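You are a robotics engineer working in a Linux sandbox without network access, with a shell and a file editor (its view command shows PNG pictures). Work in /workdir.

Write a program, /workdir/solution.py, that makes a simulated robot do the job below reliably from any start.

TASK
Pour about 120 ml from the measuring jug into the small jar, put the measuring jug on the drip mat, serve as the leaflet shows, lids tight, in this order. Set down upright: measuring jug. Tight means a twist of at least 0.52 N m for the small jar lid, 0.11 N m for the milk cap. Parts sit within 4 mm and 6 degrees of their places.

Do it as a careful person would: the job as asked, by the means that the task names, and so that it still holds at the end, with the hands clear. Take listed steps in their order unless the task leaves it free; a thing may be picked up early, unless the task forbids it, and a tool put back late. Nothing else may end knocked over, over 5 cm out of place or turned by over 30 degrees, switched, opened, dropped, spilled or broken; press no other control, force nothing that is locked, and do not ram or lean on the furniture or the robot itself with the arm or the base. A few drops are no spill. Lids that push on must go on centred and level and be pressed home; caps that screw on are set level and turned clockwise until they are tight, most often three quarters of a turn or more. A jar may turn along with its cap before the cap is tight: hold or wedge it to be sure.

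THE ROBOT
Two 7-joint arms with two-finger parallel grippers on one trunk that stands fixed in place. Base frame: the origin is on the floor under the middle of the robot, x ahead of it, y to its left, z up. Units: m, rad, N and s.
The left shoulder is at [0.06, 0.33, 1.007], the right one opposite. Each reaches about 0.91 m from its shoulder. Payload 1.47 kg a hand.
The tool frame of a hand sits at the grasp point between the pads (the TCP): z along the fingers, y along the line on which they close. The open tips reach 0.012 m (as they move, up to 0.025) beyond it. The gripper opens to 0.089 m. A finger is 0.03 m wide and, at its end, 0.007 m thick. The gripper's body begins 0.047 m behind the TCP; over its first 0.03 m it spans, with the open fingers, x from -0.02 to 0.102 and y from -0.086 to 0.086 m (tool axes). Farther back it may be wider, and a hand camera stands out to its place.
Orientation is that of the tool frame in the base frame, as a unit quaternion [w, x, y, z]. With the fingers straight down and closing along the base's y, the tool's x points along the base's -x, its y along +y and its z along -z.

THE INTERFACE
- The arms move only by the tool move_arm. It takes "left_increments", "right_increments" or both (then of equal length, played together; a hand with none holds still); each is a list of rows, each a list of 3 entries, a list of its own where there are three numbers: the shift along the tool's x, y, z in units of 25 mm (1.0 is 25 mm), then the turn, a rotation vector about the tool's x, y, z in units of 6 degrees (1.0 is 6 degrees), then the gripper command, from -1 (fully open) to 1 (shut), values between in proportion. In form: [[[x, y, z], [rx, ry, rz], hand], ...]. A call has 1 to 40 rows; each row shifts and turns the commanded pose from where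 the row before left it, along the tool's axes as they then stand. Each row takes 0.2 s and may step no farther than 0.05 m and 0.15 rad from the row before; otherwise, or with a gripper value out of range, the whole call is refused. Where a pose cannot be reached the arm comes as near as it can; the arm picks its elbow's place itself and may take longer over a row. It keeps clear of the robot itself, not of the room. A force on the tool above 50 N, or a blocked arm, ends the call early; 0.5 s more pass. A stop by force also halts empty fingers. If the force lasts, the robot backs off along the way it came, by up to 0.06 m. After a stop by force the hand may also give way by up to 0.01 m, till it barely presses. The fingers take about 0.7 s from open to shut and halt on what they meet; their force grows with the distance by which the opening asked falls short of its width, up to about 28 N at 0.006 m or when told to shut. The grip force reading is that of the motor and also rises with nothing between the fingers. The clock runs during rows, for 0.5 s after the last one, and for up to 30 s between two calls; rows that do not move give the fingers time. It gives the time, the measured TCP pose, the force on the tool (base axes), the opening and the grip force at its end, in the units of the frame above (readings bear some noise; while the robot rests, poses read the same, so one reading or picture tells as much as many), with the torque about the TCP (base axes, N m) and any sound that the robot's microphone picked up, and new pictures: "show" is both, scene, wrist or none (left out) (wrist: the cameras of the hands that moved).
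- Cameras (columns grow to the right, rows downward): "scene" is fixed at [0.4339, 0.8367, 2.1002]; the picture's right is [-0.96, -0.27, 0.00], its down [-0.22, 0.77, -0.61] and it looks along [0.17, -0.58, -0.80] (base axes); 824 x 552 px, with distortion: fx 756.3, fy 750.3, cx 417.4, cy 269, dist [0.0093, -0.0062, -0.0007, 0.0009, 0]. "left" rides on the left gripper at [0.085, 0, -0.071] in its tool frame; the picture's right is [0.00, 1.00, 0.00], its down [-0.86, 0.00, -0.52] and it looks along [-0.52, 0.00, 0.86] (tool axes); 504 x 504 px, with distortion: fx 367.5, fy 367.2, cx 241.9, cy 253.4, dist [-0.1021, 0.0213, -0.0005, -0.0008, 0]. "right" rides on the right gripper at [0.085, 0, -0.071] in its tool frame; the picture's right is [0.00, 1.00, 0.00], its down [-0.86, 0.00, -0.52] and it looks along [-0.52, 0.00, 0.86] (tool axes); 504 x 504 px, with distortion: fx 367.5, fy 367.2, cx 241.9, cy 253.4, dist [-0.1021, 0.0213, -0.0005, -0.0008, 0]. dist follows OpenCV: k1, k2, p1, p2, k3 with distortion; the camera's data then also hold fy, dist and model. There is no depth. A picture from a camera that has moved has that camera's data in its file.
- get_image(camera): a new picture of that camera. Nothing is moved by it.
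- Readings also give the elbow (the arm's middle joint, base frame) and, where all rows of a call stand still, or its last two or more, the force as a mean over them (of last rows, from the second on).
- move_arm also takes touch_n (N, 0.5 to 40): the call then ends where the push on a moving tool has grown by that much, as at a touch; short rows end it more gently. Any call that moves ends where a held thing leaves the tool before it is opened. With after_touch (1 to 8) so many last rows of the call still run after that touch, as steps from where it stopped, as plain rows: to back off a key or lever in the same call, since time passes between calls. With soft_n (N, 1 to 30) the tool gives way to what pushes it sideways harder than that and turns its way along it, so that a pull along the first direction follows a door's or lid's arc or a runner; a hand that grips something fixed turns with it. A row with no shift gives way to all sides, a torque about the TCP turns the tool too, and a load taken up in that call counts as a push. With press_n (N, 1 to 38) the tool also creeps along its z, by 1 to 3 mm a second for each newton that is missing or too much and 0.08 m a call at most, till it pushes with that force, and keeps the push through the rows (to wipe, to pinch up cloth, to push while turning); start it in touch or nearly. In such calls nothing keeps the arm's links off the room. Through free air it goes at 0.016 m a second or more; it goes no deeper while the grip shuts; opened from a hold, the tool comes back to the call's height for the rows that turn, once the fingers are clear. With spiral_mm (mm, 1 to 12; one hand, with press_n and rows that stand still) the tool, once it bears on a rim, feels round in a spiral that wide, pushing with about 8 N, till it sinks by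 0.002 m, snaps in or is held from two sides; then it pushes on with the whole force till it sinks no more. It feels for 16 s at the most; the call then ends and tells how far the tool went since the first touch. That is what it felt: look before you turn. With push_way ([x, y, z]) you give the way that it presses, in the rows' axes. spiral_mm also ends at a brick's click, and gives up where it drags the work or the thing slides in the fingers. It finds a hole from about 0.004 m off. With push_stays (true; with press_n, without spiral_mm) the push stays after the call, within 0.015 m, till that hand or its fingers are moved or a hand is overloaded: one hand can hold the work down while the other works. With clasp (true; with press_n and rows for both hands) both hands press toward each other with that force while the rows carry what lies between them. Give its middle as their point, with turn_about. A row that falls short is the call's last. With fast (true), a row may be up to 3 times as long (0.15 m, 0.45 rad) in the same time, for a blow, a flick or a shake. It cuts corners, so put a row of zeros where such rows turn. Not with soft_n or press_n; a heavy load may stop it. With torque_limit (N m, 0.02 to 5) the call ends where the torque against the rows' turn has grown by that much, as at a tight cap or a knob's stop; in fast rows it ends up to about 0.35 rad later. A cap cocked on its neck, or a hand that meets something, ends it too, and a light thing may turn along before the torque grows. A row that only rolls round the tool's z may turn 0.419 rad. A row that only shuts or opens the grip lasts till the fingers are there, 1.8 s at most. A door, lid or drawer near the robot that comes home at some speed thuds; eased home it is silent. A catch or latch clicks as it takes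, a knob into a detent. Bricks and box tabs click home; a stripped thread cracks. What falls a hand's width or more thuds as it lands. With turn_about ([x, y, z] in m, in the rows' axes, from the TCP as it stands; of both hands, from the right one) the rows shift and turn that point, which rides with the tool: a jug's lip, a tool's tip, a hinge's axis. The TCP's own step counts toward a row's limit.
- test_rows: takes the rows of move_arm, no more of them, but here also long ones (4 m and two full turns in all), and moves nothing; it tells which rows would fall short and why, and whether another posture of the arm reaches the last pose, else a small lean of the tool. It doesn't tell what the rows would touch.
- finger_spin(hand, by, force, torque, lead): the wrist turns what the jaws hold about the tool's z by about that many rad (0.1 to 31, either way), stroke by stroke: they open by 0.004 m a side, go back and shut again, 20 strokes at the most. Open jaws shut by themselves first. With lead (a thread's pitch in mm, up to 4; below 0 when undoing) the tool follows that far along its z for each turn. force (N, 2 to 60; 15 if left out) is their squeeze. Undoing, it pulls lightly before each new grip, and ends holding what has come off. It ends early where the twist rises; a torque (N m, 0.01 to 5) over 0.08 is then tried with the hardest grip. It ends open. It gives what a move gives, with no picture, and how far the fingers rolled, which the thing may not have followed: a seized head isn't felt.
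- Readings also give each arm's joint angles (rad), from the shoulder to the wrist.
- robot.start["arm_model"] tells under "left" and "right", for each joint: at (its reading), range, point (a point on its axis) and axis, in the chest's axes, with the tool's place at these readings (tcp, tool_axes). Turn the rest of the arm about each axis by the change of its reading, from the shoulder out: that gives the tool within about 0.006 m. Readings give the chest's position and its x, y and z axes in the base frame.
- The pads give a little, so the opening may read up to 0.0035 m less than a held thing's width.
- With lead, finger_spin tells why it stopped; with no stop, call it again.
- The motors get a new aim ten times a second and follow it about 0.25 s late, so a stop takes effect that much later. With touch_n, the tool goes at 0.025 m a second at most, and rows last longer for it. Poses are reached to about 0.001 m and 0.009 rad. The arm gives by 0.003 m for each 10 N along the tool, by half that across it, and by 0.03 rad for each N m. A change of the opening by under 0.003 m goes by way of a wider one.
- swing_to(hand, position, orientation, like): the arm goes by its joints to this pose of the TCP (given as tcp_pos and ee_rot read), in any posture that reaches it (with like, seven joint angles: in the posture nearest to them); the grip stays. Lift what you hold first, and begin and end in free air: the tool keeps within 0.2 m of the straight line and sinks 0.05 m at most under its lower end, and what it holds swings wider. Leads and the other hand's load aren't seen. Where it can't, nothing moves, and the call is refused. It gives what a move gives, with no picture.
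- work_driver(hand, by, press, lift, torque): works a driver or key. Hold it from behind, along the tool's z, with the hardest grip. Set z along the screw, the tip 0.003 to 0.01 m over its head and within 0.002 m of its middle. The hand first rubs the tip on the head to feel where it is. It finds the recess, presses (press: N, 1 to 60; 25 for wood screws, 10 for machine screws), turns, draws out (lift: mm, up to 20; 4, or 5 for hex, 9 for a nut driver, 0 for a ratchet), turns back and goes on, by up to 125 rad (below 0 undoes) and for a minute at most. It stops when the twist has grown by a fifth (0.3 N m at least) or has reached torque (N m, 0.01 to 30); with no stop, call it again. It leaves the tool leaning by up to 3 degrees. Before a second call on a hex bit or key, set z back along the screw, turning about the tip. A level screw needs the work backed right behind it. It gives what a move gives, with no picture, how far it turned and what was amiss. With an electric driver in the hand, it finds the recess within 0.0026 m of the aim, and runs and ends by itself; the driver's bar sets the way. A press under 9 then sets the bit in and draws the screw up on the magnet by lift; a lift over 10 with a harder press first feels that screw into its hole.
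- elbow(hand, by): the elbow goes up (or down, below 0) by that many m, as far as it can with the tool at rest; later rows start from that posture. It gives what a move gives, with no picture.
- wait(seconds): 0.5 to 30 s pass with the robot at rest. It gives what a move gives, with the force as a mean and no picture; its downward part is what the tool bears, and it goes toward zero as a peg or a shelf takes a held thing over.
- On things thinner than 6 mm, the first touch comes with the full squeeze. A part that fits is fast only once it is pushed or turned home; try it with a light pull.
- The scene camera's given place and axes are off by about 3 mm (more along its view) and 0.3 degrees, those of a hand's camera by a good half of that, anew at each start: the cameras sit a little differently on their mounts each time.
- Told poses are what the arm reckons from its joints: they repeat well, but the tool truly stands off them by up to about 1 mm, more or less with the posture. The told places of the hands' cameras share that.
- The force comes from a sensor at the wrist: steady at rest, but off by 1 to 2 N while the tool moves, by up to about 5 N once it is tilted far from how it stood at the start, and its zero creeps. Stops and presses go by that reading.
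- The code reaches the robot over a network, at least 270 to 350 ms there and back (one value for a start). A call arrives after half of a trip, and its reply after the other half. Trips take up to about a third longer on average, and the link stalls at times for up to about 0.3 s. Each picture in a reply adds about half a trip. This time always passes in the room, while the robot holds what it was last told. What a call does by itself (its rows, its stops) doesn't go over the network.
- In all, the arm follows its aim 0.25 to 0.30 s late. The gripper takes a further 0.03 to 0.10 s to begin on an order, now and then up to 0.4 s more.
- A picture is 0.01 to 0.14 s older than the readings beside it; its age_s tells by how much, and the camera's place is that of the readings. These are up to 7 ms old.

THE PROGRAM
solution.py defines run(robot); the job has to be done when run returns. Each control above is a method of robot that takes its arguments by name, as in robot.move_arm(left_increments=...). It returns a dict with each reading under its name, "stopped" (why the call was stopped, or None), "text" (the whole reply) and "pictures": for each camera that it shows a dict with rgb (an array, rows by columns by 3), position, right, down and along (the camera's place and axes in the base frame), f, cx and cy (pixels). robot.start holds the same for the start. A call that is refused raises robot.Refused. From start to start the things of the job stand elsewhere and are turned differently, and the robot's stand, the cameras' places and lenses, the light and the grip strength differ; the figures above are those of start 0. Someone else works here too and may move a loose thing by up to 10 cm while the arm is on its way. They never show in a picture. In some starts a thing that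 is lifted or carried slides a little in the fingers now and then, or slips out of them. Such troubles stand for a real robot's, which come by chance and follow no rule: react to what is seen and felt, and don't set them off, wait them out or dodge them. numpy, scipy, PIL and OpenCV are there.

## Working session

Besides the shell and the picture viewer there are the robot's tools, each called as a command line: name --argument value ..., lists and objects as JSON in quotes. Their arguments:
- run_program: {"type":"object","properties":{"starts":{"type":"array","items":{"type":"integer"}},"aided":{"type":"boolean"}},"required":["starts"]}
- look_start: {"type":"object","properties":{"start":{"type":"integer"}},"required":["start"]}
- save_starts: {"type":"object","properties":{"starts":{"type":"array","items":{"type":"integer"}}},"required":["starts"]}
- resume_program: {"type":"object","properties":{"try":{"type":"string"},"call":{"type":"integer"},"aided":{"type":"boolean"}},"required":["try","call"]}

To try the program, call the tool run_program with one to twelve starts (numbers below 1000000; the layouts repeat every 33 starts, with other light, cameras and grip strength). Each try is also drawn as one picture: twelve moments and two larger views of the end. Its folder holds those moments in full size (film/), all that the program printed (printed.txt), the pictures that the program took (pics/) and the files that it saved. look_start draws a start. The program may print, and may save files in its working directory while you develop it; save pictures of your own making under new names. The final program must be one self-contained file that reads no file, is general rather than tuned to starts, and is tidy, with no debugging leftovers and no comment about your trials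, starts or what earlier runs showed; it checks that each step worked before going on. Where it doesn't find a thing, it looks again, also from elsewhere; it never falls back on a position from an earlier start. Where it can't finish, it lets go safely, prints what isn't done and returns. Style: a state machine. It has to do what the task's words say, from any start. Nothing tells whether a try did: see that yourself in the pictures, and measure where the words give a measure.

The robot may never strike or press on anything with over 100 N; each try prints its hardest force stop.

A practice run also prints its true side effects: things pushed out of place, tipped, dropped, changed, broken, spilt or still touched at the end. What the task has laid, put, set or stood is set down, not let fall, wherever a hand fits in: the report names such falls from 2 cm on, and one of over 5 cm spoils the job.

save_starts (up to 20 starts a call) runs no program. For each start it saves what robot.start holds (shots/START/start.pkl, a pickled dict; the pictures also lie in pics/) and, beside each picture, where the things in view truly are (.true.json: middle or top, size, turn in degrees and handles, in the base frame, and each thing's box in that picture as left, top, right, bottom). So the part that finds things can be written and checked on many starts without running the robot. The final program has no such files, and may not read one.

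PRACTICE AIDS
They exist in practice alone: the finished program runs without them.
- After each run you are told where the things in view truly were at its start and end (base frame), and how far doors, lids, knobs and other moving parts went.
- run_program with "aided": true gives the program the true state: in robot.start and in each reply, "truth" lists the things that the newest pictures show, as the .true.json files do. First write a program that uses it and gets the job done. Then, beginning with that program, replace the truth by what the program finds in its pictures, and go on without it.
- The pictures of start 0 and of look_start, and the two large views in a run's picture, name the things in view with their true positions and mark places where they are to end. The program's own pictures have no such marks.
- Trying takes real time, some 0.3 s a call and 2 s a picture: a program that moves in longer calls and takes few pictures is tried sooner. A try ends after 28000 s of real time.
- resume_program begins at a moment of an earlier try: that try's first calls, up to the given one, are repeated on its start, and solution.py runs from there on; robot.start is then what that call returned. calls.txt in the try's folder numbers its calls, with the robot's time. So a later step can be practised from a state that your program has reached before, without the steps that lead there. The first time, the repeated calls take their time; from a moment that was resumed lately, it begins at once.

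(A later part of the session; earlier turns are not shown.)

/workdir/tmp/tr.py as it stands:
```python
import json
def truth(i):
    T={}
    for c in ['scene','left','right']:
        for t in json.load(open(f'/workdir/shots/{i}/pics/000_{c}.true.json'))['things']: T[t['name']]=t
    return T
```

View /workdir/tmp/m1.png

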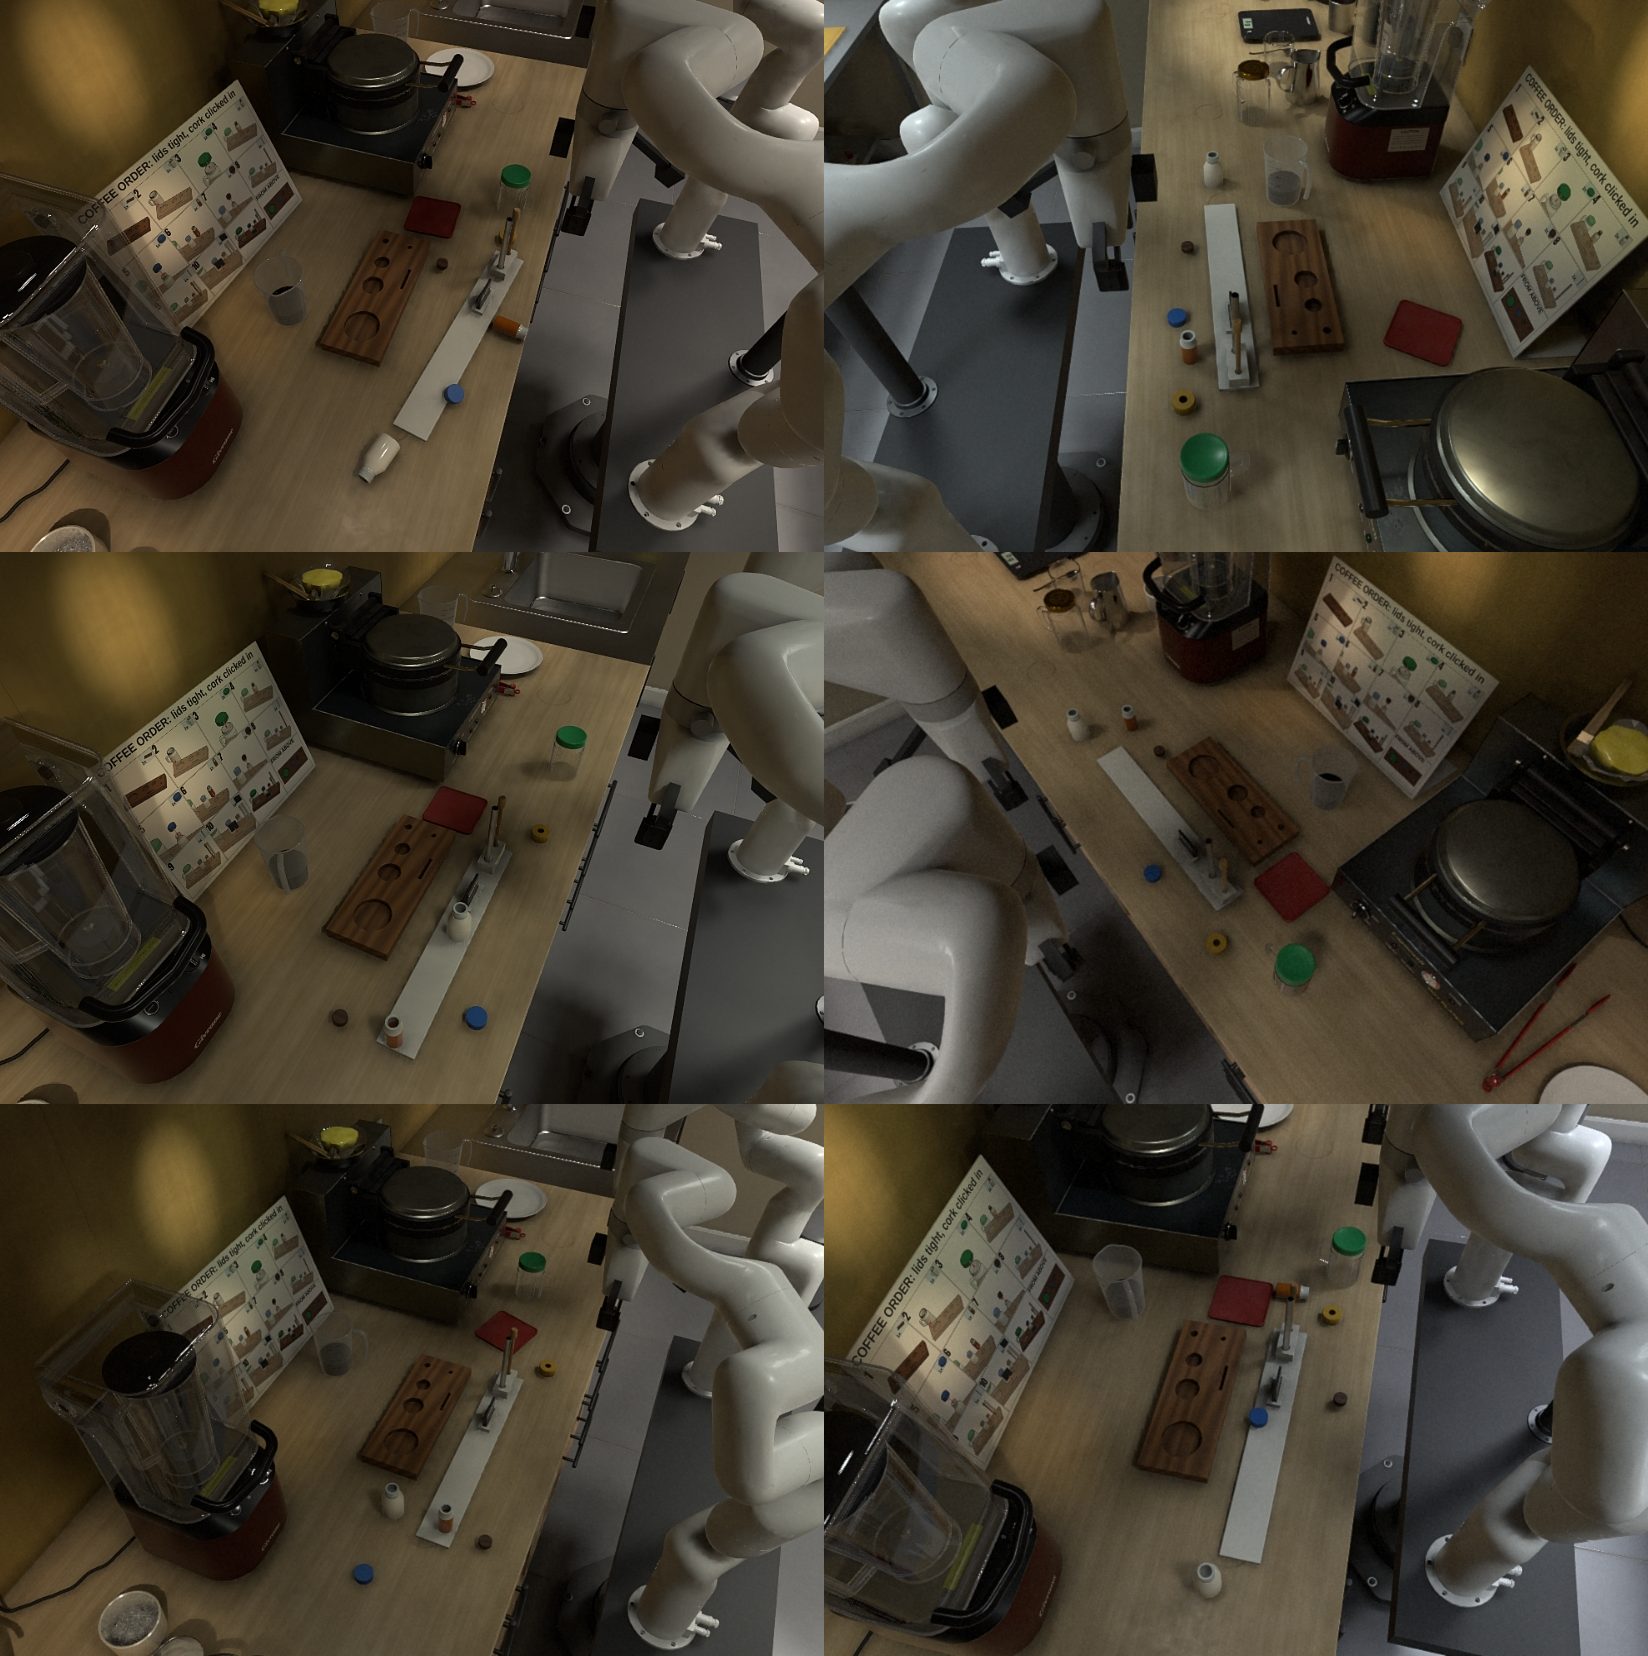

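```bash
cd /workdir && mkdir -p dev && cat > dev/base0.py <<'E'
import numpy as np, cv2, pickle, time
from scipy.spatial.transform import Rotation as Rot
def q2R(q): return Rot.from_quat([q[1],q[2],q[3],q[0]]).as_matrix()
def rot(axis,deg): return Rot.from_rotvec(np.array(axis,float)/np.linalg.norm(axis)*np.radians(deg)).as_matrix()
DOWN=np.diag([-1.,1,-1])
class B:
    def __init__(s,robot):
        s.r=robot; s.last=robot.start; s.g={'left':-1,'right':-1}
    def pose(s,h): return np.array(s.last[h+'_tcp_pos']),q2R(s.last[h+'_ee_rot'])
    def rows(s,h,p,R,step=0.03,ang=0.12):
        p0,R0=s.pose(h); p=np.array(p,float)
        rv=Rot.from_matrix(R0.T@R).as_rotvec()
        n=int(max(1,np.ceil(np.linalg.norm(p-p0)/step),np.ceil(np.linalg.norm(rv)/ang)))
        out=[]
        for i in range(n):
            Ri=R0@Rot.from_rotvec(rv*i/n).as_matrix()
            out.append([(Ri.T@(p-p0)/n/0.025).tolist(),(np.degrees(rv/n)/6).tolist(),s.g[h]])
        return out
    def go(s,h,p,R,step=0.03,ang=0.12,**k):
        rows=s.rows(h,p,R,step,ang)
        for i in range(0,len(rows),40):
            s.last=s.r.move_arm(**{h+'_increments':rows[i:i+40]},**k)
            if s.last['stopped']: print('STOP',s.last['stopped']);break
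        q,Q=s.pose(h)
        print(h,'err',np.round((q-p)*1000,1),round(np.degrees(Rot.from_matrix(Q.T@R).magnitude()),2),'t',s.last['time_s'],s.last[h+'_joint angles'],s.last[h+'_force'])
        return s.last
    def look(s,h,target,dist,yaw,pitch):
        R=rot([0,0,1],yaw)@rot([0,1,0],-(pitch-31))@DOWN
        al=R@np.array([-.516,0,.857])
        c=np.array(target)-al*dist
        s.go(h,c-R@np.array([.085,0,-.071]),R)
        return s.r.get_image(camera=h)
E
cat dev/base0.py > solution.py; cat >> solution.py <<'E'
def run(robot):
    b=B(robot)
    print([a for a in dir(robot) if not a.startswith('_')])
    r=b.look('left',[1.08,0.15,1.05],0.40,0,60)
    print({k:(v if k!='pictures' else list(v)) for k,v in r.items()})
    b.look('left',[1.08,0.22,1.08],0.27,0,60)
    b.look('left',[1.08,0.05,1.08],0.27,0,60)
    b.look('left',[0.904,0.159,0.97],0.27,0,50)
    b.look('left',[0.904,0.159,0.97],0.27,0,10)
    b.look('left',[0.715,0.08,0.92],0.33,0,0)
    b.look('left',[0.589,-0.03,0.98],0.28,0,45)
    b.look('left',[0.57,0.3,0.92],0.28,0,31)
    b.look('right',[0.5,-0.26,0.96],0.25,0,50)
    print(b.last['text'])
    print(b.last.get('truth'))
E
```

```text
(no output)
```

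run_program --starts '[0]' --aided true

```text
start 0: the program ran to its end; ended at 23 s after 18 calls; force stops 0; side effects: none; picture: runs/003_start0/film.png
truly, at the start (base frame, m): measuring jug middle [0.904, 0.159, 0.961], turned 118.0 degrees; small jar middle [0.503, -0.255, 0.951], turned 87.0 degrees; drip mat middle [0.656, -0.28, 0.903], turned 95.0 degrees; little milk bottle middle [0.564, 0.381, 0.937], turned -133.0 degrees; syrup vial middle [0.508, 0.216, 0.931], turned 93.0 degrees; steel straw middle [0.589, -0.051, 0.988], turned -89.0 degrees; wooden stirrer middle [0.589, -0.091, 0.983], turned -89.0 degrees; order tag middle [0.587, 0.031, 0.931], turned -89.0 degrees; small jar lid middle [0.502, -0.271, 0.998], turned 87.0 degrees; milk cap middle [0.49, -0.008, 0.907], turned 10.0 degrees; vial cork middle [0.651, 0.375, 0.91], turned -94.0 degrees; garnish holder middle [0.586, 0.113, 0.915], turned -89.0 degrees
truly, at the end (base frame, m): measuring jug middle [0.904, 0.159, 0.961], turned 118.0 degrees; small jar middle [0.503, -0.255, 0.951], turned 87.0 degrees; drip mat middle [0.656, -0.28, 0.903], turned 95.0 degrees; little milk bottle middle [0.564, 0.381, 0.937], turned -133.0 degrees; syrup vial middle [0.508, 0.216, 0.931], turned 93.0 degrees; steel straw middle [0.589, -0.051, 0.988], turned -89.0 degrees; wooden stirrer middle [0.589, -0.091, 0.983], turned -89.0 degrees; order tag middle [0.587, 0.031, 0.931], turned -89.0 degrees; small jar lid middle [0.502, -0.271, 0.998], turned 87.0 degrees; vial cork middle [0.651, 0.375, 0.91], turned -94.0 degrees; pump collar middle [0.51, -0.15, 0.909], turned -84.0 degrees; garnish holder middle [0.586, 0.113, 0.915], turned -89.0 degrees;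 waffle heat dial middle [0.732, -0.269, 0.964], turned to 0.0 degrees (shut 0.0, open 210.0); serving board middle [0.715, 0.08, 0.913], turned -90.0 degrees; blender speed dial middle [0.85, 0.421, 1.066], turned to 0.0 degrees (shut 0.0, open 120.0); top counter unit drawer middle [0.652, -0.399, 0.779], slid to 0.0 (shut 0.0, open 0.475)
truly, parts that move: blender speed dial turns from 0 (shut) to 120 (open) degrees: 0 at the start, 0 to 0 on the way, 0 at the end; blender hood turns from 0 (shut) to 98 (open) degrees: -0 at the start, -0 to -0 on the way, -0 at the end; waffle heat dial turns from 0 (shut) to 210 (open) degrees: 0 at the start, 0 to 0 on the way, 0 at the end; top counter unit drawer slides from 0 (shut) to 475 (open) mm: 0 at the start, 0 to 0 on the way, 0 at the end
 1.0]]
[{'name': 'measuring jug', 'centre': [0.904, 0.159, 0.961], 'size': [0.117, 0.085, 0.122], 'yaw': 118.0, 'tilt': 0, 'foot_top_z': [0.9, 1.022], 'handles': [[0.879, 0.205, 0.974]]}, {'name': 'small jar', 'centre': [0.503, -0.255, 0.951], 'size': [0.095, 0.064, 0.102], 'yaw': 87.0, 'tilt': 0, 'foot_top_z': [0.9, 1.002], 'handles': [[0.505, -0.215, 0.953]]}, {'name': 'drip mat', 'centre': [0.656, -0.28, 0.903], 'size': [0.11, 0.11, 0.007], 'yaw': 95.0, 'tilt': 0, 'foot_top_z': [0.9, 0.907]}, {'name': 'little milk bottle', 'centre': [0.564, 0.381, 0.937], 'size': [0.04, 0.04, 0.074], 'yaw': -133.0, 'tilt': 0, 'foot_top_z': [0.9, 0.974]}, {'name': 'syrup vial', 'centre': [0.508, 0.216, 0.931], 'size': [0.028, 0.028, 0.062], 'yaw': 93.0, 'tilt': 0, 'foot_top_z': [0.9, 0.962]}, {'name': 'steel straw', 'centre': [0.589, -0.051, 0.988], 'size': [0.012, 0.012, 0.16], 'yaw': -89.0, 'tilt': 0, 'foot_top_z': [0.908, 1.068]}, {'name': 'wooden stirrer', 'centre': [0.589, -0.091, 0.983],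 'size': [0.014, 0.014, 0.15], 'yaw': -89.0, 'tilt': 0, 'foot_top_z': [0.908, 1.058]}, {'name': 'order tag', 'centre': [0.587, 0.031, 0.931], 'size': [0.05, 0.005, 0.046], 'yaw': -89.0, 'tilt': 0, 'foot_top_z': [0.908, 0.954]}, {'name': 'small jar lid', 'centre': [0.502, -0.271, 0.998], 'size': [0.064, 0.064, 0.014], 'yaw': 87.0, 'tilt': 0, 'foot_top_z': [0.991, 1.005]}, {'name': 'milk cap', 'centre': [0.49, -0.008, 0.907], 'size': [0.034, 0.034, 0.014], 'yaw': 10.0, 'tilt': 0, 'foot_top_z': [0.9, 0.914]}, {'name': 'vial cork', 'centre': [0.651, 0.375, 0.91], 'size': [0.024, 0.024, 0.021], 'yaw': -94.0, 'tilt': 0, 'foot_top_z': [0.9, 0.921]}, {'name': 'pump collar', 'centre': [0.51, -0.15, 0.909], 'size': [0.038, 0.038, 0.018], 'yaw': -84.0, 'tilt': 0, 'foot_top_z': [0.9, 0.918]}, {'name': 'garnish holder', 'centre': [0.586, 0.113, 0.915], 'size': [0.44, 0.064, 0.03], 'yaw': -89.0, 'tilt': 0, 'foot_top_z': [0.9, 0.93]}, {'name': 'waffle heat dial', 'centre': [0.732, -0.269, 0.964], 'handles': [[0.726, -0.269, 0.964]], 'moves': 'turns', 'axis': [1.0, 0.0, 0.0], 'pivot': [0.739, -0.269, 0.964], 'now': 0.0, 'shut_open': [0.0, 210.0]}, {'name': 'serving board', 'centre': [0.715, 0.08, 0.913], 'size': [0.3, 0.116, 0.026], 'yaw': -90.0, 'tilt': 0, 'foot_top_z': [0.9, 0.926]}, {'name': 'blender speed dial', 'centre': [0.85, 0.421, 1.066], 'handles': [[0.847, 0.421, 1.07]], 'moves': 'turns', 'axis': [0.56, 0.0, -0.83], 'pivot': [0.854, 0.421, 1.059], 'now': 0.0, 'shut_open': [0.0, 120.0]}]
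```

```bash
cd /workdir/runs/003_start0 && ls -R . | head -80; cut -c1-400 printed.txt | head -14; cat calls.txt | cut -c1-200
```

```text
.:
calls.txt
film
film.png
pics
printed.txt
solution.py

./film:
00_0s.png
01_0s.png
02_5s.png
03_5s.png
04_10s.png
05_10s.png
06_15s.png
07_15s.png
08_23s.png
09_23s.png
10_23s.png
11_23s.png

./pics:
000_left.json
000_left.png
000_right.json
000_right.png
000_scene.json
000_scene.png
002_left.json
002_left.png
005_left.json
005_left.png
007_left.json
007_left.png
009_left.json
009_left.png
012_left.json
012_left.png
014_left.json
014_left.png
017_left.json
017_left.png
019_left.json
019_left.png
022_right.json
022_right.png
['Refused', 'start']
left err [-189.6  -18.8    7.6] 9.89 t 3.5 [0.401, 0.703, -0.138, 0.3, -0.009, 1.822, -2.836] [-0.1, 0.3, -0.3]
{'stopped': None, 'text': 'taken', 'taken': '', 'truth': [{'name': 'measuring jug', 'centre': [0.904, 0.159, 0.961], 'size': [0.117, 0.085, 0.122], 'yaw': 118.0, 'tilt': 0, 'foot_top_z': [0.9, 1.022], 'handles': [[0.879, 0.205, 0.974]]}, {'name': 'small jar', 'centre': [0.503, -0.255, 0.951], 'size': [0.095, 0.064, 0.102], 'yaw': 87.0, 'tilt': 0, 'foot_top_z': [0.9, 1.002], 'handles': [[0.505, -0.
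left err [-294.6  -86.2   39.5] 9.42 t 5.2 [0.4, 0.674, -0.14, 0.375, -0.014, 1.772, -2.843] [-0.1, 0.4, -0.7]
left err [-293.    83.3   38.8] 9.3 t 6.7 [0.401, 0.668, -0.14, 0.389, -0.016, 1.758, -2.843] [0.1, 0.3, -0.4]
left err [-107.2  -19.7   96.1] 0.73 t 8.6 [0.361, 0.756, -0.129, 0.349, -0.003, 1.709, -2.861] [-0.3, 0.4, -0.5]
left err [-217.3  -18.5   59.7] 40.58 t 10.2 [0.361, 0.754, -0.131, 0.354, -0.002, 1.707, -2.862] [0.0, 0.8, -0.7]
left err [-57.5  60.1  52.8] 50.34 t 11.8 [0.361, 0.731, -0.126, 0.398, -0.002, 1.689, -2.861] [0.0, 0.3, -0.7]
left err [-0.4  0.4 -0.1] 0.34 t 15.3 [0.757, 0.157, 0.01, 1.44, -0.176, 1.374, -2.349] [-0.2, 0.5, -0.7]
left err [ 1.4 -0.4 -1.1] 0.47 t 19.1 [0.398, -0.091, -0.314, 1.791, -0.026, 1.438, -3.06] [0.1, -0.1, 0.2]
right err [0.  0.2 0.4] 0.28 t 22.5 [0.628, -0.707, -0.281, 2.391, -0.328, 1.141, -2.665] [0.2, 0.1, 0.1]
time_s: 22.5
left_tcp_pos: [0.512, 0.2995, 1.088]
left_ee_rot: [0.0, 0.004, 1.0, 0.0]
1 3.5 s move_arm
2 3.8 s get_image
3 5.2 s move_arm
4 5.5 s get_image
5 6.7 s move_arm
6 7.1 s get_image
7 8.6 s move_arm
8 8.9 s get_image
9 10.2 s move_arm
10 10.6 s get_image
11 11.8 s move_arm
12 12.2 s get_image
13 15.3 s move_arm
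14 15.7 s get_image
15 19.1 s move_arm
16 19.4 s get_image
17 22.5 s move_arm
18 22.9 s get_image
```

```bash
cd /workdir && cat > dev/mont.py <<'E'
#!/usr/bin/env python3
import sys,cv2,numpy as np
# mont.py out cols scale gamma files...
out,cols,sc,g=sys.argv[1],int(sys.argv[2]),float(sys.argv[3]),float(sys.argv[4])
ims=[]
for f in sys.argv[5:]:
    crop=None
    if ':' in f: f,c=f.split(':'); crop=list(map(int,c.split(',')))
    i=cv2.imread(f)
    if crop: i=i[crop[1]:crop[3],crop[0]:crop[2]]
    i=cv2.resize(i,None,fx=sc,fy=sc,interpolation=cv2.INTER_CUBIC if sc>1 else cv2.INTER_AREA)
    i=(255*(i/255.)**g).astype(np.uint8)
    cv2.putText(i,f.split('/')[-1][:-4],(3,14),0,0.45,(0,255,255),1)
    ims.append(i)
H=max(i.shape[0] for i in ims);W=max(i.shape[1] for i in ims)
ims=[np.pad(i,((0,H-i.shape[0]),(0,W-i.shape[1]),(0,0))) for i in ims]
while len(ims)%cols: ims.append(ims[0]*0)
cv2.imwrite(out,np.vstack([np.hstack(ims[i:i+cols]) for i in range(0,len(ims),cols)]))
E
chmod +x dev/mont.py; P=runs/003_start0/pics; dev/mont.py tmp/a.png 3 1 0.7 $P/002_left.png $P/007_left.png $P/009_left.png $P/017_left.png $P/019_left.png $P/022_right.png
```

```text
(no output)
```

View /workdir/tmp/a.png

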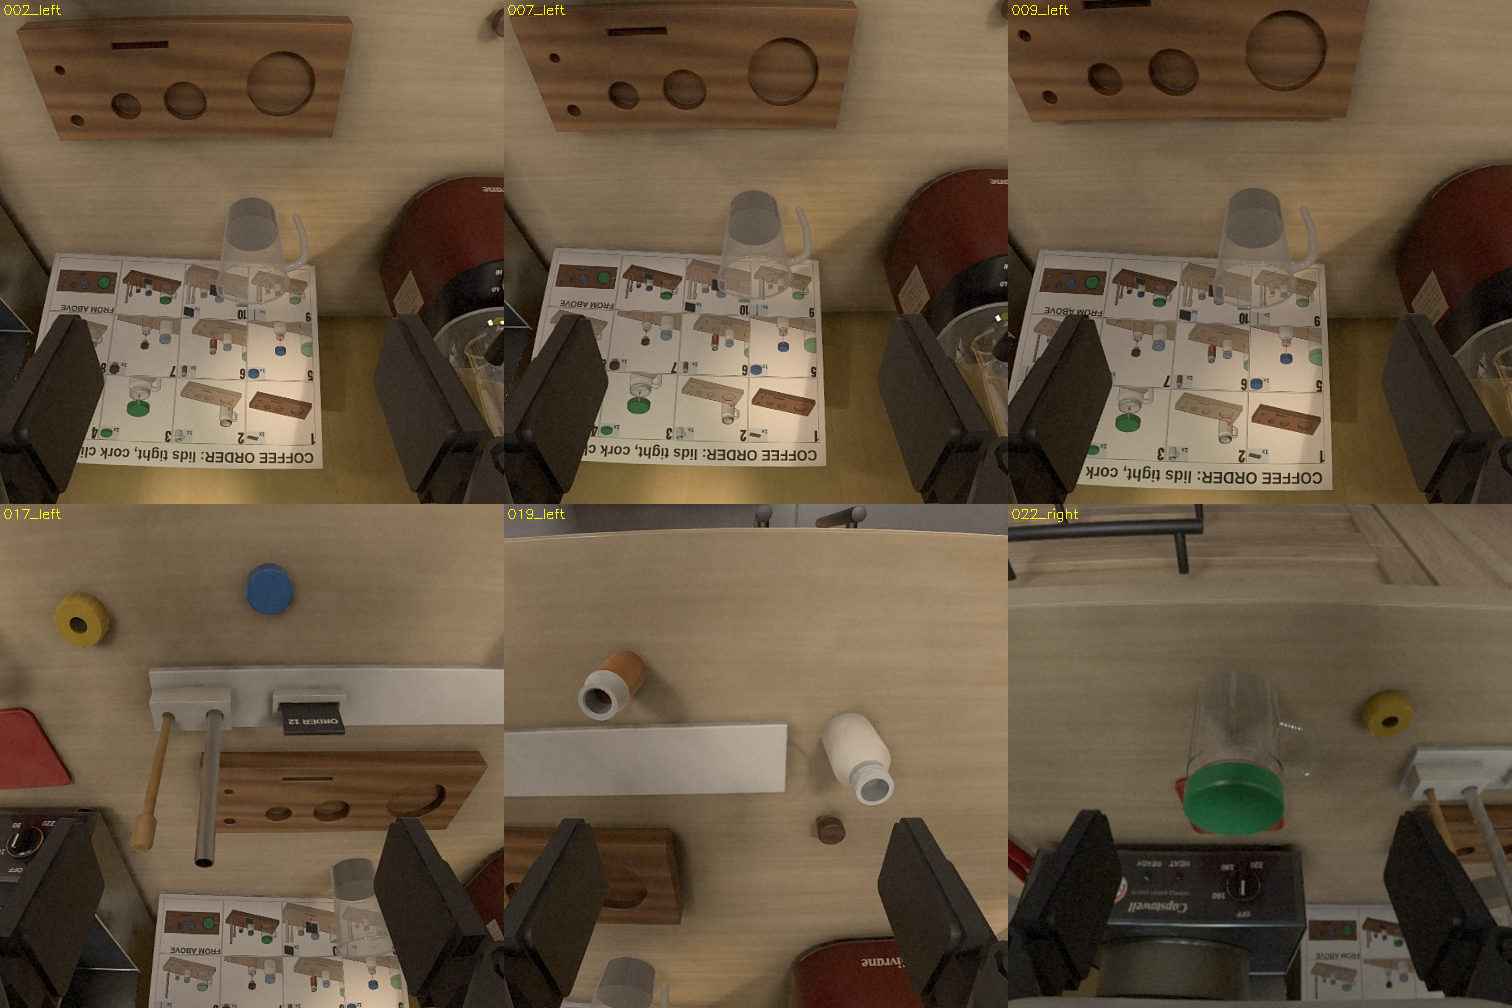

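```bash
cd /workdir && cat > tmp/k.py <<'E'
import pickle,numpy as np
from scipy.spatial.transform import Rotation as Rot
np.set_printoptions(precision=4,suppress=True,linewidth=150)
for st in (0,1,7):
  s=pickle.load(open(f'shots/{st}/start.pkl','rb'))
  print(s['chest position'],s['left_tcp_pos'],s['right_tcp_pos'])
  if st: continue
  for h in ('left','right'):
    m=s['arm_model'][h]
    P=np.array(m['point']);A=np.array(m['axis']);t=np.array(m['tcp']);T=np.array(m['tool_axes']).T
    for i in range(7):
        R=Rot.from_rotvec(A[i]*(0-m['at'][i])).as_matrix()
        c=P[i].copy()
        P[i+1:]=(P[i+1:]-c)@R.T+c;A[i+1:]=A[i+1:]@R.T;t=R@(t-c)+c;T=R@T
    print(h);print(np.hstack([P,A]));print(t);print(T)
print([ (pickle.load(open(f'shots/{st}/start.pkl','rb'))['chest position'][2]) for st in range(33)])
for st in range(0,33,3):
  s=pickle.load(open(f'shots/{st}/start.pkl','rb')); print(s['left_tcp_pos'],s['left_joint angles'],s['right_tcp_pos'],s['right_joint angles'][-1])
E
python3 tmp/k.py
cat dev/base0.py > solution.py; cat >> solution.py <<'E'
def R2q(R):
    q=Rot.from_matrix(R).as_quat(); return [q[3],q[0],q[1],q[2]]
def ori(yaw,tilt,roll=0): return rot([0,0,1],yaw)@rot([0,1,0],-tilt)@np.diag([1.,-1,-1])@rot([0,0,1],roll)
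def run(robot):
    b=B(robot)
    b.last=robot.swing_to(hand='left',position=[0.45,0.2,1.2],orientation=R2q(ori(-15,40)),like=[0.3,-0.2,0,1.3,0,1,0])
    print(b.last['text'])
    def look(h,t,d,yaw,tilt):
        R=ori(yaw,tilt); c=np.array(t)-R@np.array([-.516,0,.857])*d
        b.go(h,c-R@np.array([.085,0,-.071]),R); robot.get_image(camera=h)
    look('left',[0.93,0.25,1.0],0.36,-10,85)
    look('left',[0.93,0.32,1.03],0.22,-5,85)
    look('left',[0.93,0.17,1.03],0.22,-5,85)
    look('left',[0.89,0.15,0.95],0.22,-5,80)
    look('left',[0.89,0.11,0.94],0.18,-5,80)
    print(robot.test_rows(left_increments=[[[0,0,20],[0,0,0],-1]]))
E
```

```text
[0.0003, 0.0, 1.0071] [0.3077, 0.0897, 1.2541] [0.2858, -0.1446, 1.3082]
left
[[ 0.06    0.33    0.      0.      0.     -1.    ]
 [ 0.06    0.33    0.      0.      1.      0.    ]
 [ 0.06    0.33    0.293  -0.     -0.     -1.    ]
 [ 0.1124  0.33    0.2931 -0.      1.     -0.    ]
 [ 0.035   0.33    0.6356  0.     -0.0001 -1.    ]
 [ 0.035   0.33    0.6356 -0.      1.     -0.    ]
 [-0.041   0.33    0.7326 -0.0001 -0.     -1.    ]]
[-0.041   0.33    0.8824]
[[-1.      0.      0.0001]
 [-0.     -1.      0.    ]
 [ 0.0001  0.      1.    ]]
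right
[[ 0.06   -0.33    0.      0.      0.      1.    ]
 [ 0.06   -0.33    0.      0.0001  1.      0.    ]
 [ 0.06   -0.3301  0.293  -0.      0.      1.    ]
 [ 0.1125 -0.33    0.2931  0.0001  1.     -0.    ]
 [ 0.0351 -0.33    0.6356  0.      0.      1.    ]
 [ 0.0351 -0.33    0.6356  0.      1.     -0.    ]
 [-0.0409 -0.33    0.7325 -0.      0.0001  1.    ]]
[-0.0408 -0.33    0.8823]
[[-1.      0.     -0.    ]
 [-0.     -1.      0.0001]
 [-0.      0.0001  1.    ]]
[0.0002, -0.0001, 1.0069] [0.3286, 0.2127, 1.2539] [0.3091, -0.0821, 1.2542]
[-0.0002, 0.0002, 1.007] [0.2964, 0.1212, 1.2999] [0.3593, -0.1545, 1.2538]
[1.0071, 1.0069, 1.0071, 1.0071, 1.0068, 1.0071, 1.0071, 1.007, 1.007, 1.0072, 1.0068, 1.007, 1.0069, 1.0071, 1.0071, 1.0072, 1.0071, 1.0069, 1.0071, 1.0071, 1.0069, 1.0071, 1.0067, 1.0069, 1.0071, 1.007, 1.007, 1.0069, 1.007, 1.007, 1.0071, 1.0069, 1.0071]
[0.3077, 0.0897, 1.2541] [0.731, -0.251, 0.028, 1.449, 0.009, 1.943, -2.379] [0.2858, -0.1446, 1.3082] -2.443
[0.3062, 0.0953, 1.2802] [0.761, -0.202, 0.0, 1.309, 0.0, 2.035, -2.381] [0.342, -0.1917, 1.2753] -2.466
[0.3524, 0.1701, 1.2541] [0.805, -0.297, -0.215, 1.482, -0.068, 1.95, -2.569] [0.3675, -0.1344, 1.2536] -2.496
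[0.3146, 0.0599, 1.2774] [0.658, -0.105, 0.136, 1.218, 0.016, 2.028, -2.342] [0.2674, -0.177, 1.2901] -2.391
[0.3068, 0.094, 1.2538] [0.634, -0.265, 0.094, 1.461, 0.026, 1.944, -2.407] [0.3355, -0.2011, 1.2542] -2.405
[0.3004, 0.1102, 1.3076] [0.635, -0.168, 0.082, 1.169, 0.017, 2.14, -2.419] [0.3453, -0.1848, 1.2538] -2.419
[0.3129, 0.0674, 1.2749] [0.719, -0.136, 0.07, 1.262, 0.012, 2.014, -2.349] [0.3386, -0.1969, 1.2541] -2.417
[0.3036, 0.1023, 1.2543] [0.721, -0.286, 0.023, 1.48, 0.007, 1.948, -2.395] [0.2979, -0.1171, 1.3052] -2.429
[0.302, 0.1069, 1.2937] [0.654, -0.201, 0.068, 1.257, 0.016, 2.086, -2.412] [0.3352, -0.2021, 1.2541] -2.409
[0.3085, 0.0866, 1.2856] [0.707, -0.162, 0.054, 1.25, 0.01, 2.054, -2.377] [0.3059, -0.2449, 1.254] -2.365
[0.3661, 0.1396, 1.2537] [1.023, -0.218, -0.361, 1.401, -0.084, 1.944, -2.503] [0.361, -0.1509, 1.2541] -2.484
```

run_program --starts '[11]'

```text
start 11: the program ran to its end; ended at 20 s after 12 calls; force stops 0; side effects: none; picture: runs/004_start11/film.png
truly, at the start (base frame, m): measuring jug middle [0.738, 0.017, 0.961], turned 126.0 degrees; small jar middle [0.369, -0.162, 0.951], turned -6.0 degrees; drip mat middle [0.535, -0.053, 0.903], turned -91.0 degrees; little milk bottle middle [0.468, 0.484, 0.937], turned 103.0 degrees; syrup vial middle [0.442, -0.088, 0.914], turned -86.0 degrees; steel straw middle [0.43, 0.056, 0.988], turned -90.0 degrees; wooden stirrer middle [0.43, 0.016, 0.983], turned -90.0 degrees; order tag middle [0.43, 0.138, 0.931], turned -90.0 degrees; small jar lid middle [0.353, -0.16, 0.998], turned -6.0 degrees; milk cap middle [0.45, 0.199, 0.915], turned -117.0 degrees; vial cork middle [0.32, 0.134, 0.91], turned -176.0 degrees; pump collar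 middle [0.36, -0.05, 0.909], turned -84.0 degrees; waffle heat dial middle [0.582, -0.169, 0.964], turned to 0.0 degrees (shut 0.0, open 210.0); garnish holder middle [0.43, 0.22, 0.915], turned -90.0 degrees; serving board middle [0.565, 0.18, 0.913], turned -90.0 degrees; waffle iron lid middle [0.761, -0.268, 1.127], turned to -0.0 degrees (shut 0.0, open 86.0)
truly, at the end (base frame, m): measuring jug middle [0.74, 0.013, 0.961], turned 125.0 degrees; small jar middle [0.369, -0.162, 0.951], turned -6.0 degrees; drip mat middle [0.535, -0.053, 0.903], turned -91.0 degrees; little milk bottle middle [0.468, 0.484, 0.937], turned 103.0 degrees; syrup vial middle [0.442, -0.088, 0.914], turned -86.0 degrees; steel straw middle [0.43, 0.056, 0.988], turned -90.0 degrees; wooden stirrer middle [0.43, 0.016, 0.983], turned -90.0 degrees; order tag middle [0.43, 0.138, 0.931], turned -90.0 degrees; small jar lid middle [0.353, -0.16, 0.998], turned -6.0 degrees; milk cap middle [0.45, 0.199, 0.915], turned -117.0 degrees; vial cork middle [0.32, 0.134, 0.91], turned -176.0 degrees; leaflet middle [0.935, 0.177, 1.045], turned -90.0 degrees; serving board middle [0.565, 0.18, 0.913], turned -90.0 degrees; waffle heat dial middle [0.582, -0.169, 0.964], turned to 0.0 degrees (shut 0.0, open 210.0); pump collar middle [0.36, -0.05, 0.909], turned -84.0 degrees; waffle iron middle [0.791, -0.268, 1.04], turned -90.0 degrees
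truly, parts that move: waffle heat dial turns from 0 (shut) to 210 (open) degrees: 0 at the start, 0 to 0 on the way, 0 at the end; waffle iron lid turns from 0 (shut) to 86 (open) degrees: -0 at the start, -0 to -0 on the way, -0 at the end; blender speed dial turns from 0 (shut) to 120 (open) degrees: 0 at the start, 0 to 0 on the way, 0 at the end; frothing disc turns from 0 (shut) to 360 (open) degrees: 0 at the start, 0 to 0 on the way, 0 at the end
time_s: 4.3
left_tcp_pos: [0.4502, 0.2006, 1.2]
left_ee_rot: [0.044, 0.932, -0.121, 0.34]
left_force: [-0.4, -0.2, 0.1]
left_moment: [0.0, -0.03, 0.02]
left_width: 0.0889
left_grasp_force: 0.0
left_joint angles: [1.161, -0.84, -0.478, 2.231, -0.726, 1.084, 0.6]
left_elbow: [0.007, 0.5111, 1.237]
right_tcp_pos: [0.3496, -0.1762, 1.2541]
right_ee_rot: [0.0, 0.001, 1.0, 0.0]
right_force: [-0.2, 0.1, 0.0]
right_moment: [-0.02, -0.03, -0.01]
right_width: 0.0889
right_grasp_force: 0.1
right_joint angles: [1.239, -0.368, -0.496, 1.491, -0.187, 1.972, -2.443]
right_elbow: [0.063, -0.397, 1.2971]
chest position: [0.0, -0.0001, 1.007]
chest axes: [[1.0, 0.0, 0.0], [0.0, 1.0, 0.0], [0.0, 0.0, 1.0]]
left err [-0.1 -1.4 -0.4] 0.51 t 7.5 [1.773, -0.876, -1.506, 1.995, -2.751, 0.41, 1.909] [0.4, 0.5, -0.3]
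left err [ 0.3 -0.6  0.5] 0.47 t 10.1 [2.136, -1.07, -1.775, 1.592, -2.875, 0.407, 1.864] [0.3, -0.5, -0.1]
left err [-0.   1.3  0.3] 0.37 t 13.5 [2.409, -1.028, -1.805, 1.625, -2.738, 0.684, 1.827] [0.0, 0.1, -0.2]
left err [ 0.1 -1.3 -0.1] 0.35 t 16.4 [2.395, -1.035, -1.836, 1.799, -2.738, 0.796, 1.874] [0.0, 0.1, -0.3]
left err [ 0.  -0.1  0.6] 0.37 t 18.5 [2.578, -1.164, -1.904, 1.625, -2.8, 0.815, 1.857] [0.2, 0.6, 0.0]
{'stopped': None, 'text': 'left hand would fall short: row 1 (row 1: joint 1 at its end (1 is at the shoulder); short by 0.378 m and 0.0 rad; no clear posture reaches the last pose from here)', 'left hand would fall short': 'row 1 (row 1: joint 1 at its end (1 is at the shoulder); short by 0.378 m and 0.0 rad; no clear posture reaches the last pose from here)', 'pictures': {}}
```

```bash
cd /workdir && P=runs/004_start11/pics; ls $P | grep png; dev/mont.py tmp/a.png 2 1.6 0.7 $(ls $P/*left.png | tail -4)
```

```text
000_left.png
000_right.png
000_scene.png
004_left.png
006_left.png
009_left.png
011_left.png
014_left.png
```

View /workdir/tmp/a.png

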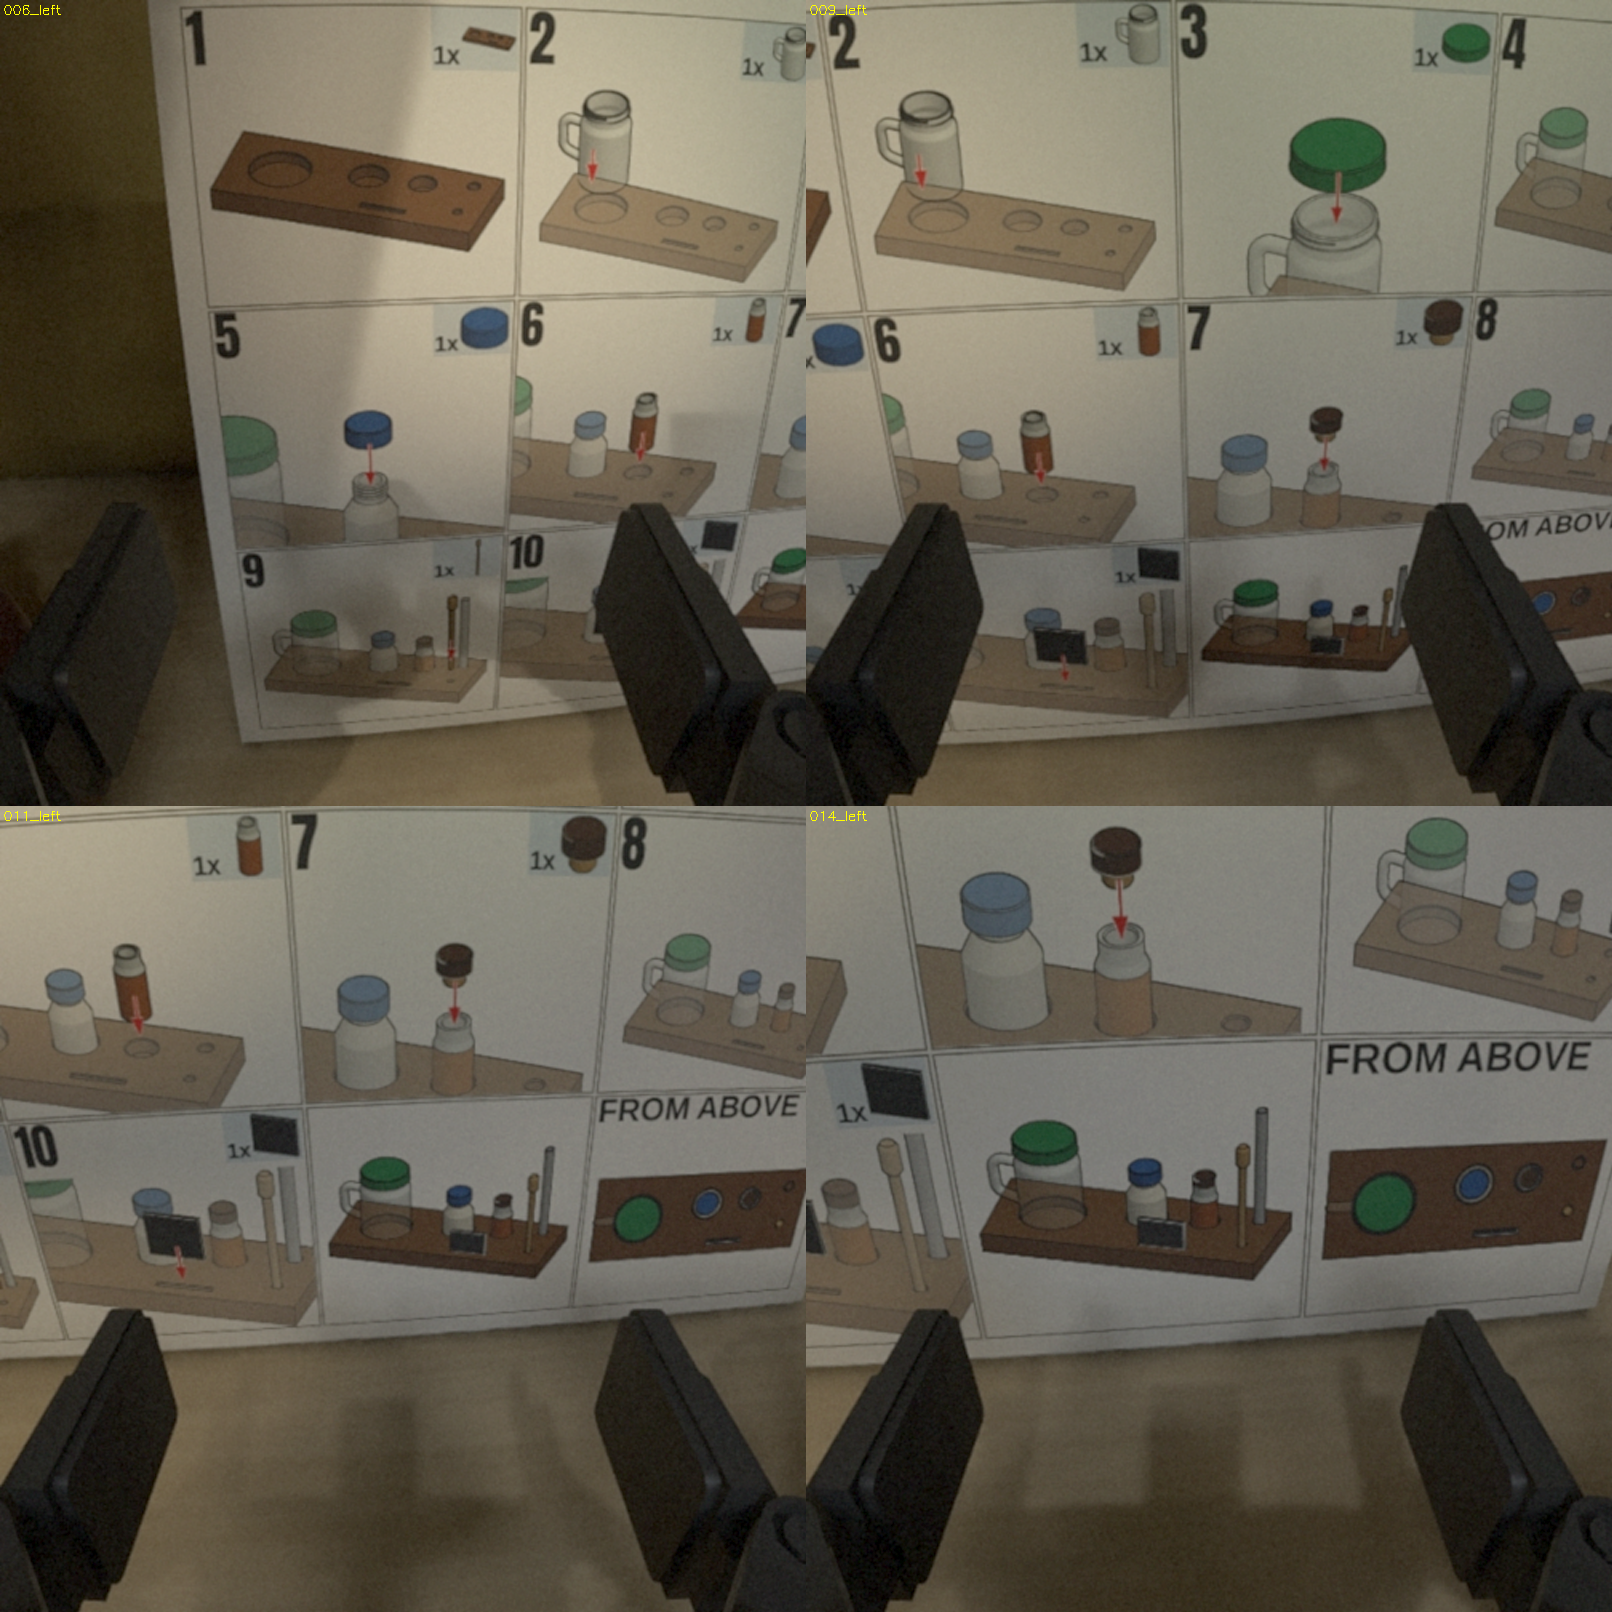

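```bash
cd /workdir
cat dev/base0.py > solution.py; cat >> solution.py <<'E'
def R2q(R):
    q=Rot.from_matrix(R).as_quat(); return [q[3],q[0],q[1],q[2]]
def ori(yaw,tilt,roll=0): return rot([0,0,1],yaw)@rot([0,1,0],-tilt)@np.diag([1.,-1,-1])@rot([0,0,1],roll)
def run(robot):
    b=B(robot); log=[]
    rng=np.random.default_rng(int(robot.start['left_tcp_pos'][0]*1e4))
    def rec(k,h,a): log.append((k,h,a,{x:v for x,v in b.last.items() if x!='pictures'}))
    for h,sg in (('left',1),('right',-1)):
        o='right' if h=='left' else 'left'
        b.last=robot.swing_to(hand=o,position=[0.3,-sg*0.55,1.25],orientation=R2q(ori(-sg*45,0)),like=[-0.7,-0.2,0,1.3,0,1.9,0]); rec('swing',o,None)
        for rep in range(6):
            like=[0.3+rng.uniform(-.5,.5),-0.2,rng.uniform(-1,1),1.6,0,1,0]
            try:
                b.last=robot.swing_to(hand=h,position=[0.5,sg*0.2,1.18],orientation=R2q(ori(-15*sg,20)),like=like); rec('swing',h,like)
                print(np.round(like,2),b.last[h+'_joint angles'],b.last['time_s'])
            except robot.Refused as e: print('refused',e)
            for k in range(2):
                rows=[[[0,0,0],[0,0,0],-1]]*10
                b.last=robot.move_arm(**{h+'_increments':rows}); rec('rows',h,rows)
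            for k in range(5):
                p=[rng.uniform(.35,.62),sg*rng.uniform(-.05,.4),rng.uniform(1.14,1.2)]
                R=ori(-15*sg+rng.uniform(-50,50),rng.uniform(0,50),rng.uniform(-40,40))
                rows=b.rows(h,p,R,rng.choice([.01,.04]),0.12)[:40]
                b.last=robot.move_arm(**{h+'_increments':rows}); rec('rows',h,rows)
                if b.last['stopped']: print(b.last['stopped'])
        for by in (-0.05,0.1):
            b.last=robot.elbow(hand=h,by=by); rec('elbow',h,by); print(b.last[h+'_joint angles'],b.last[h+'_elbow'])
    pickle.dump(log,open('iklog.pkl','wb'))
E
```

```text
(no output)
```

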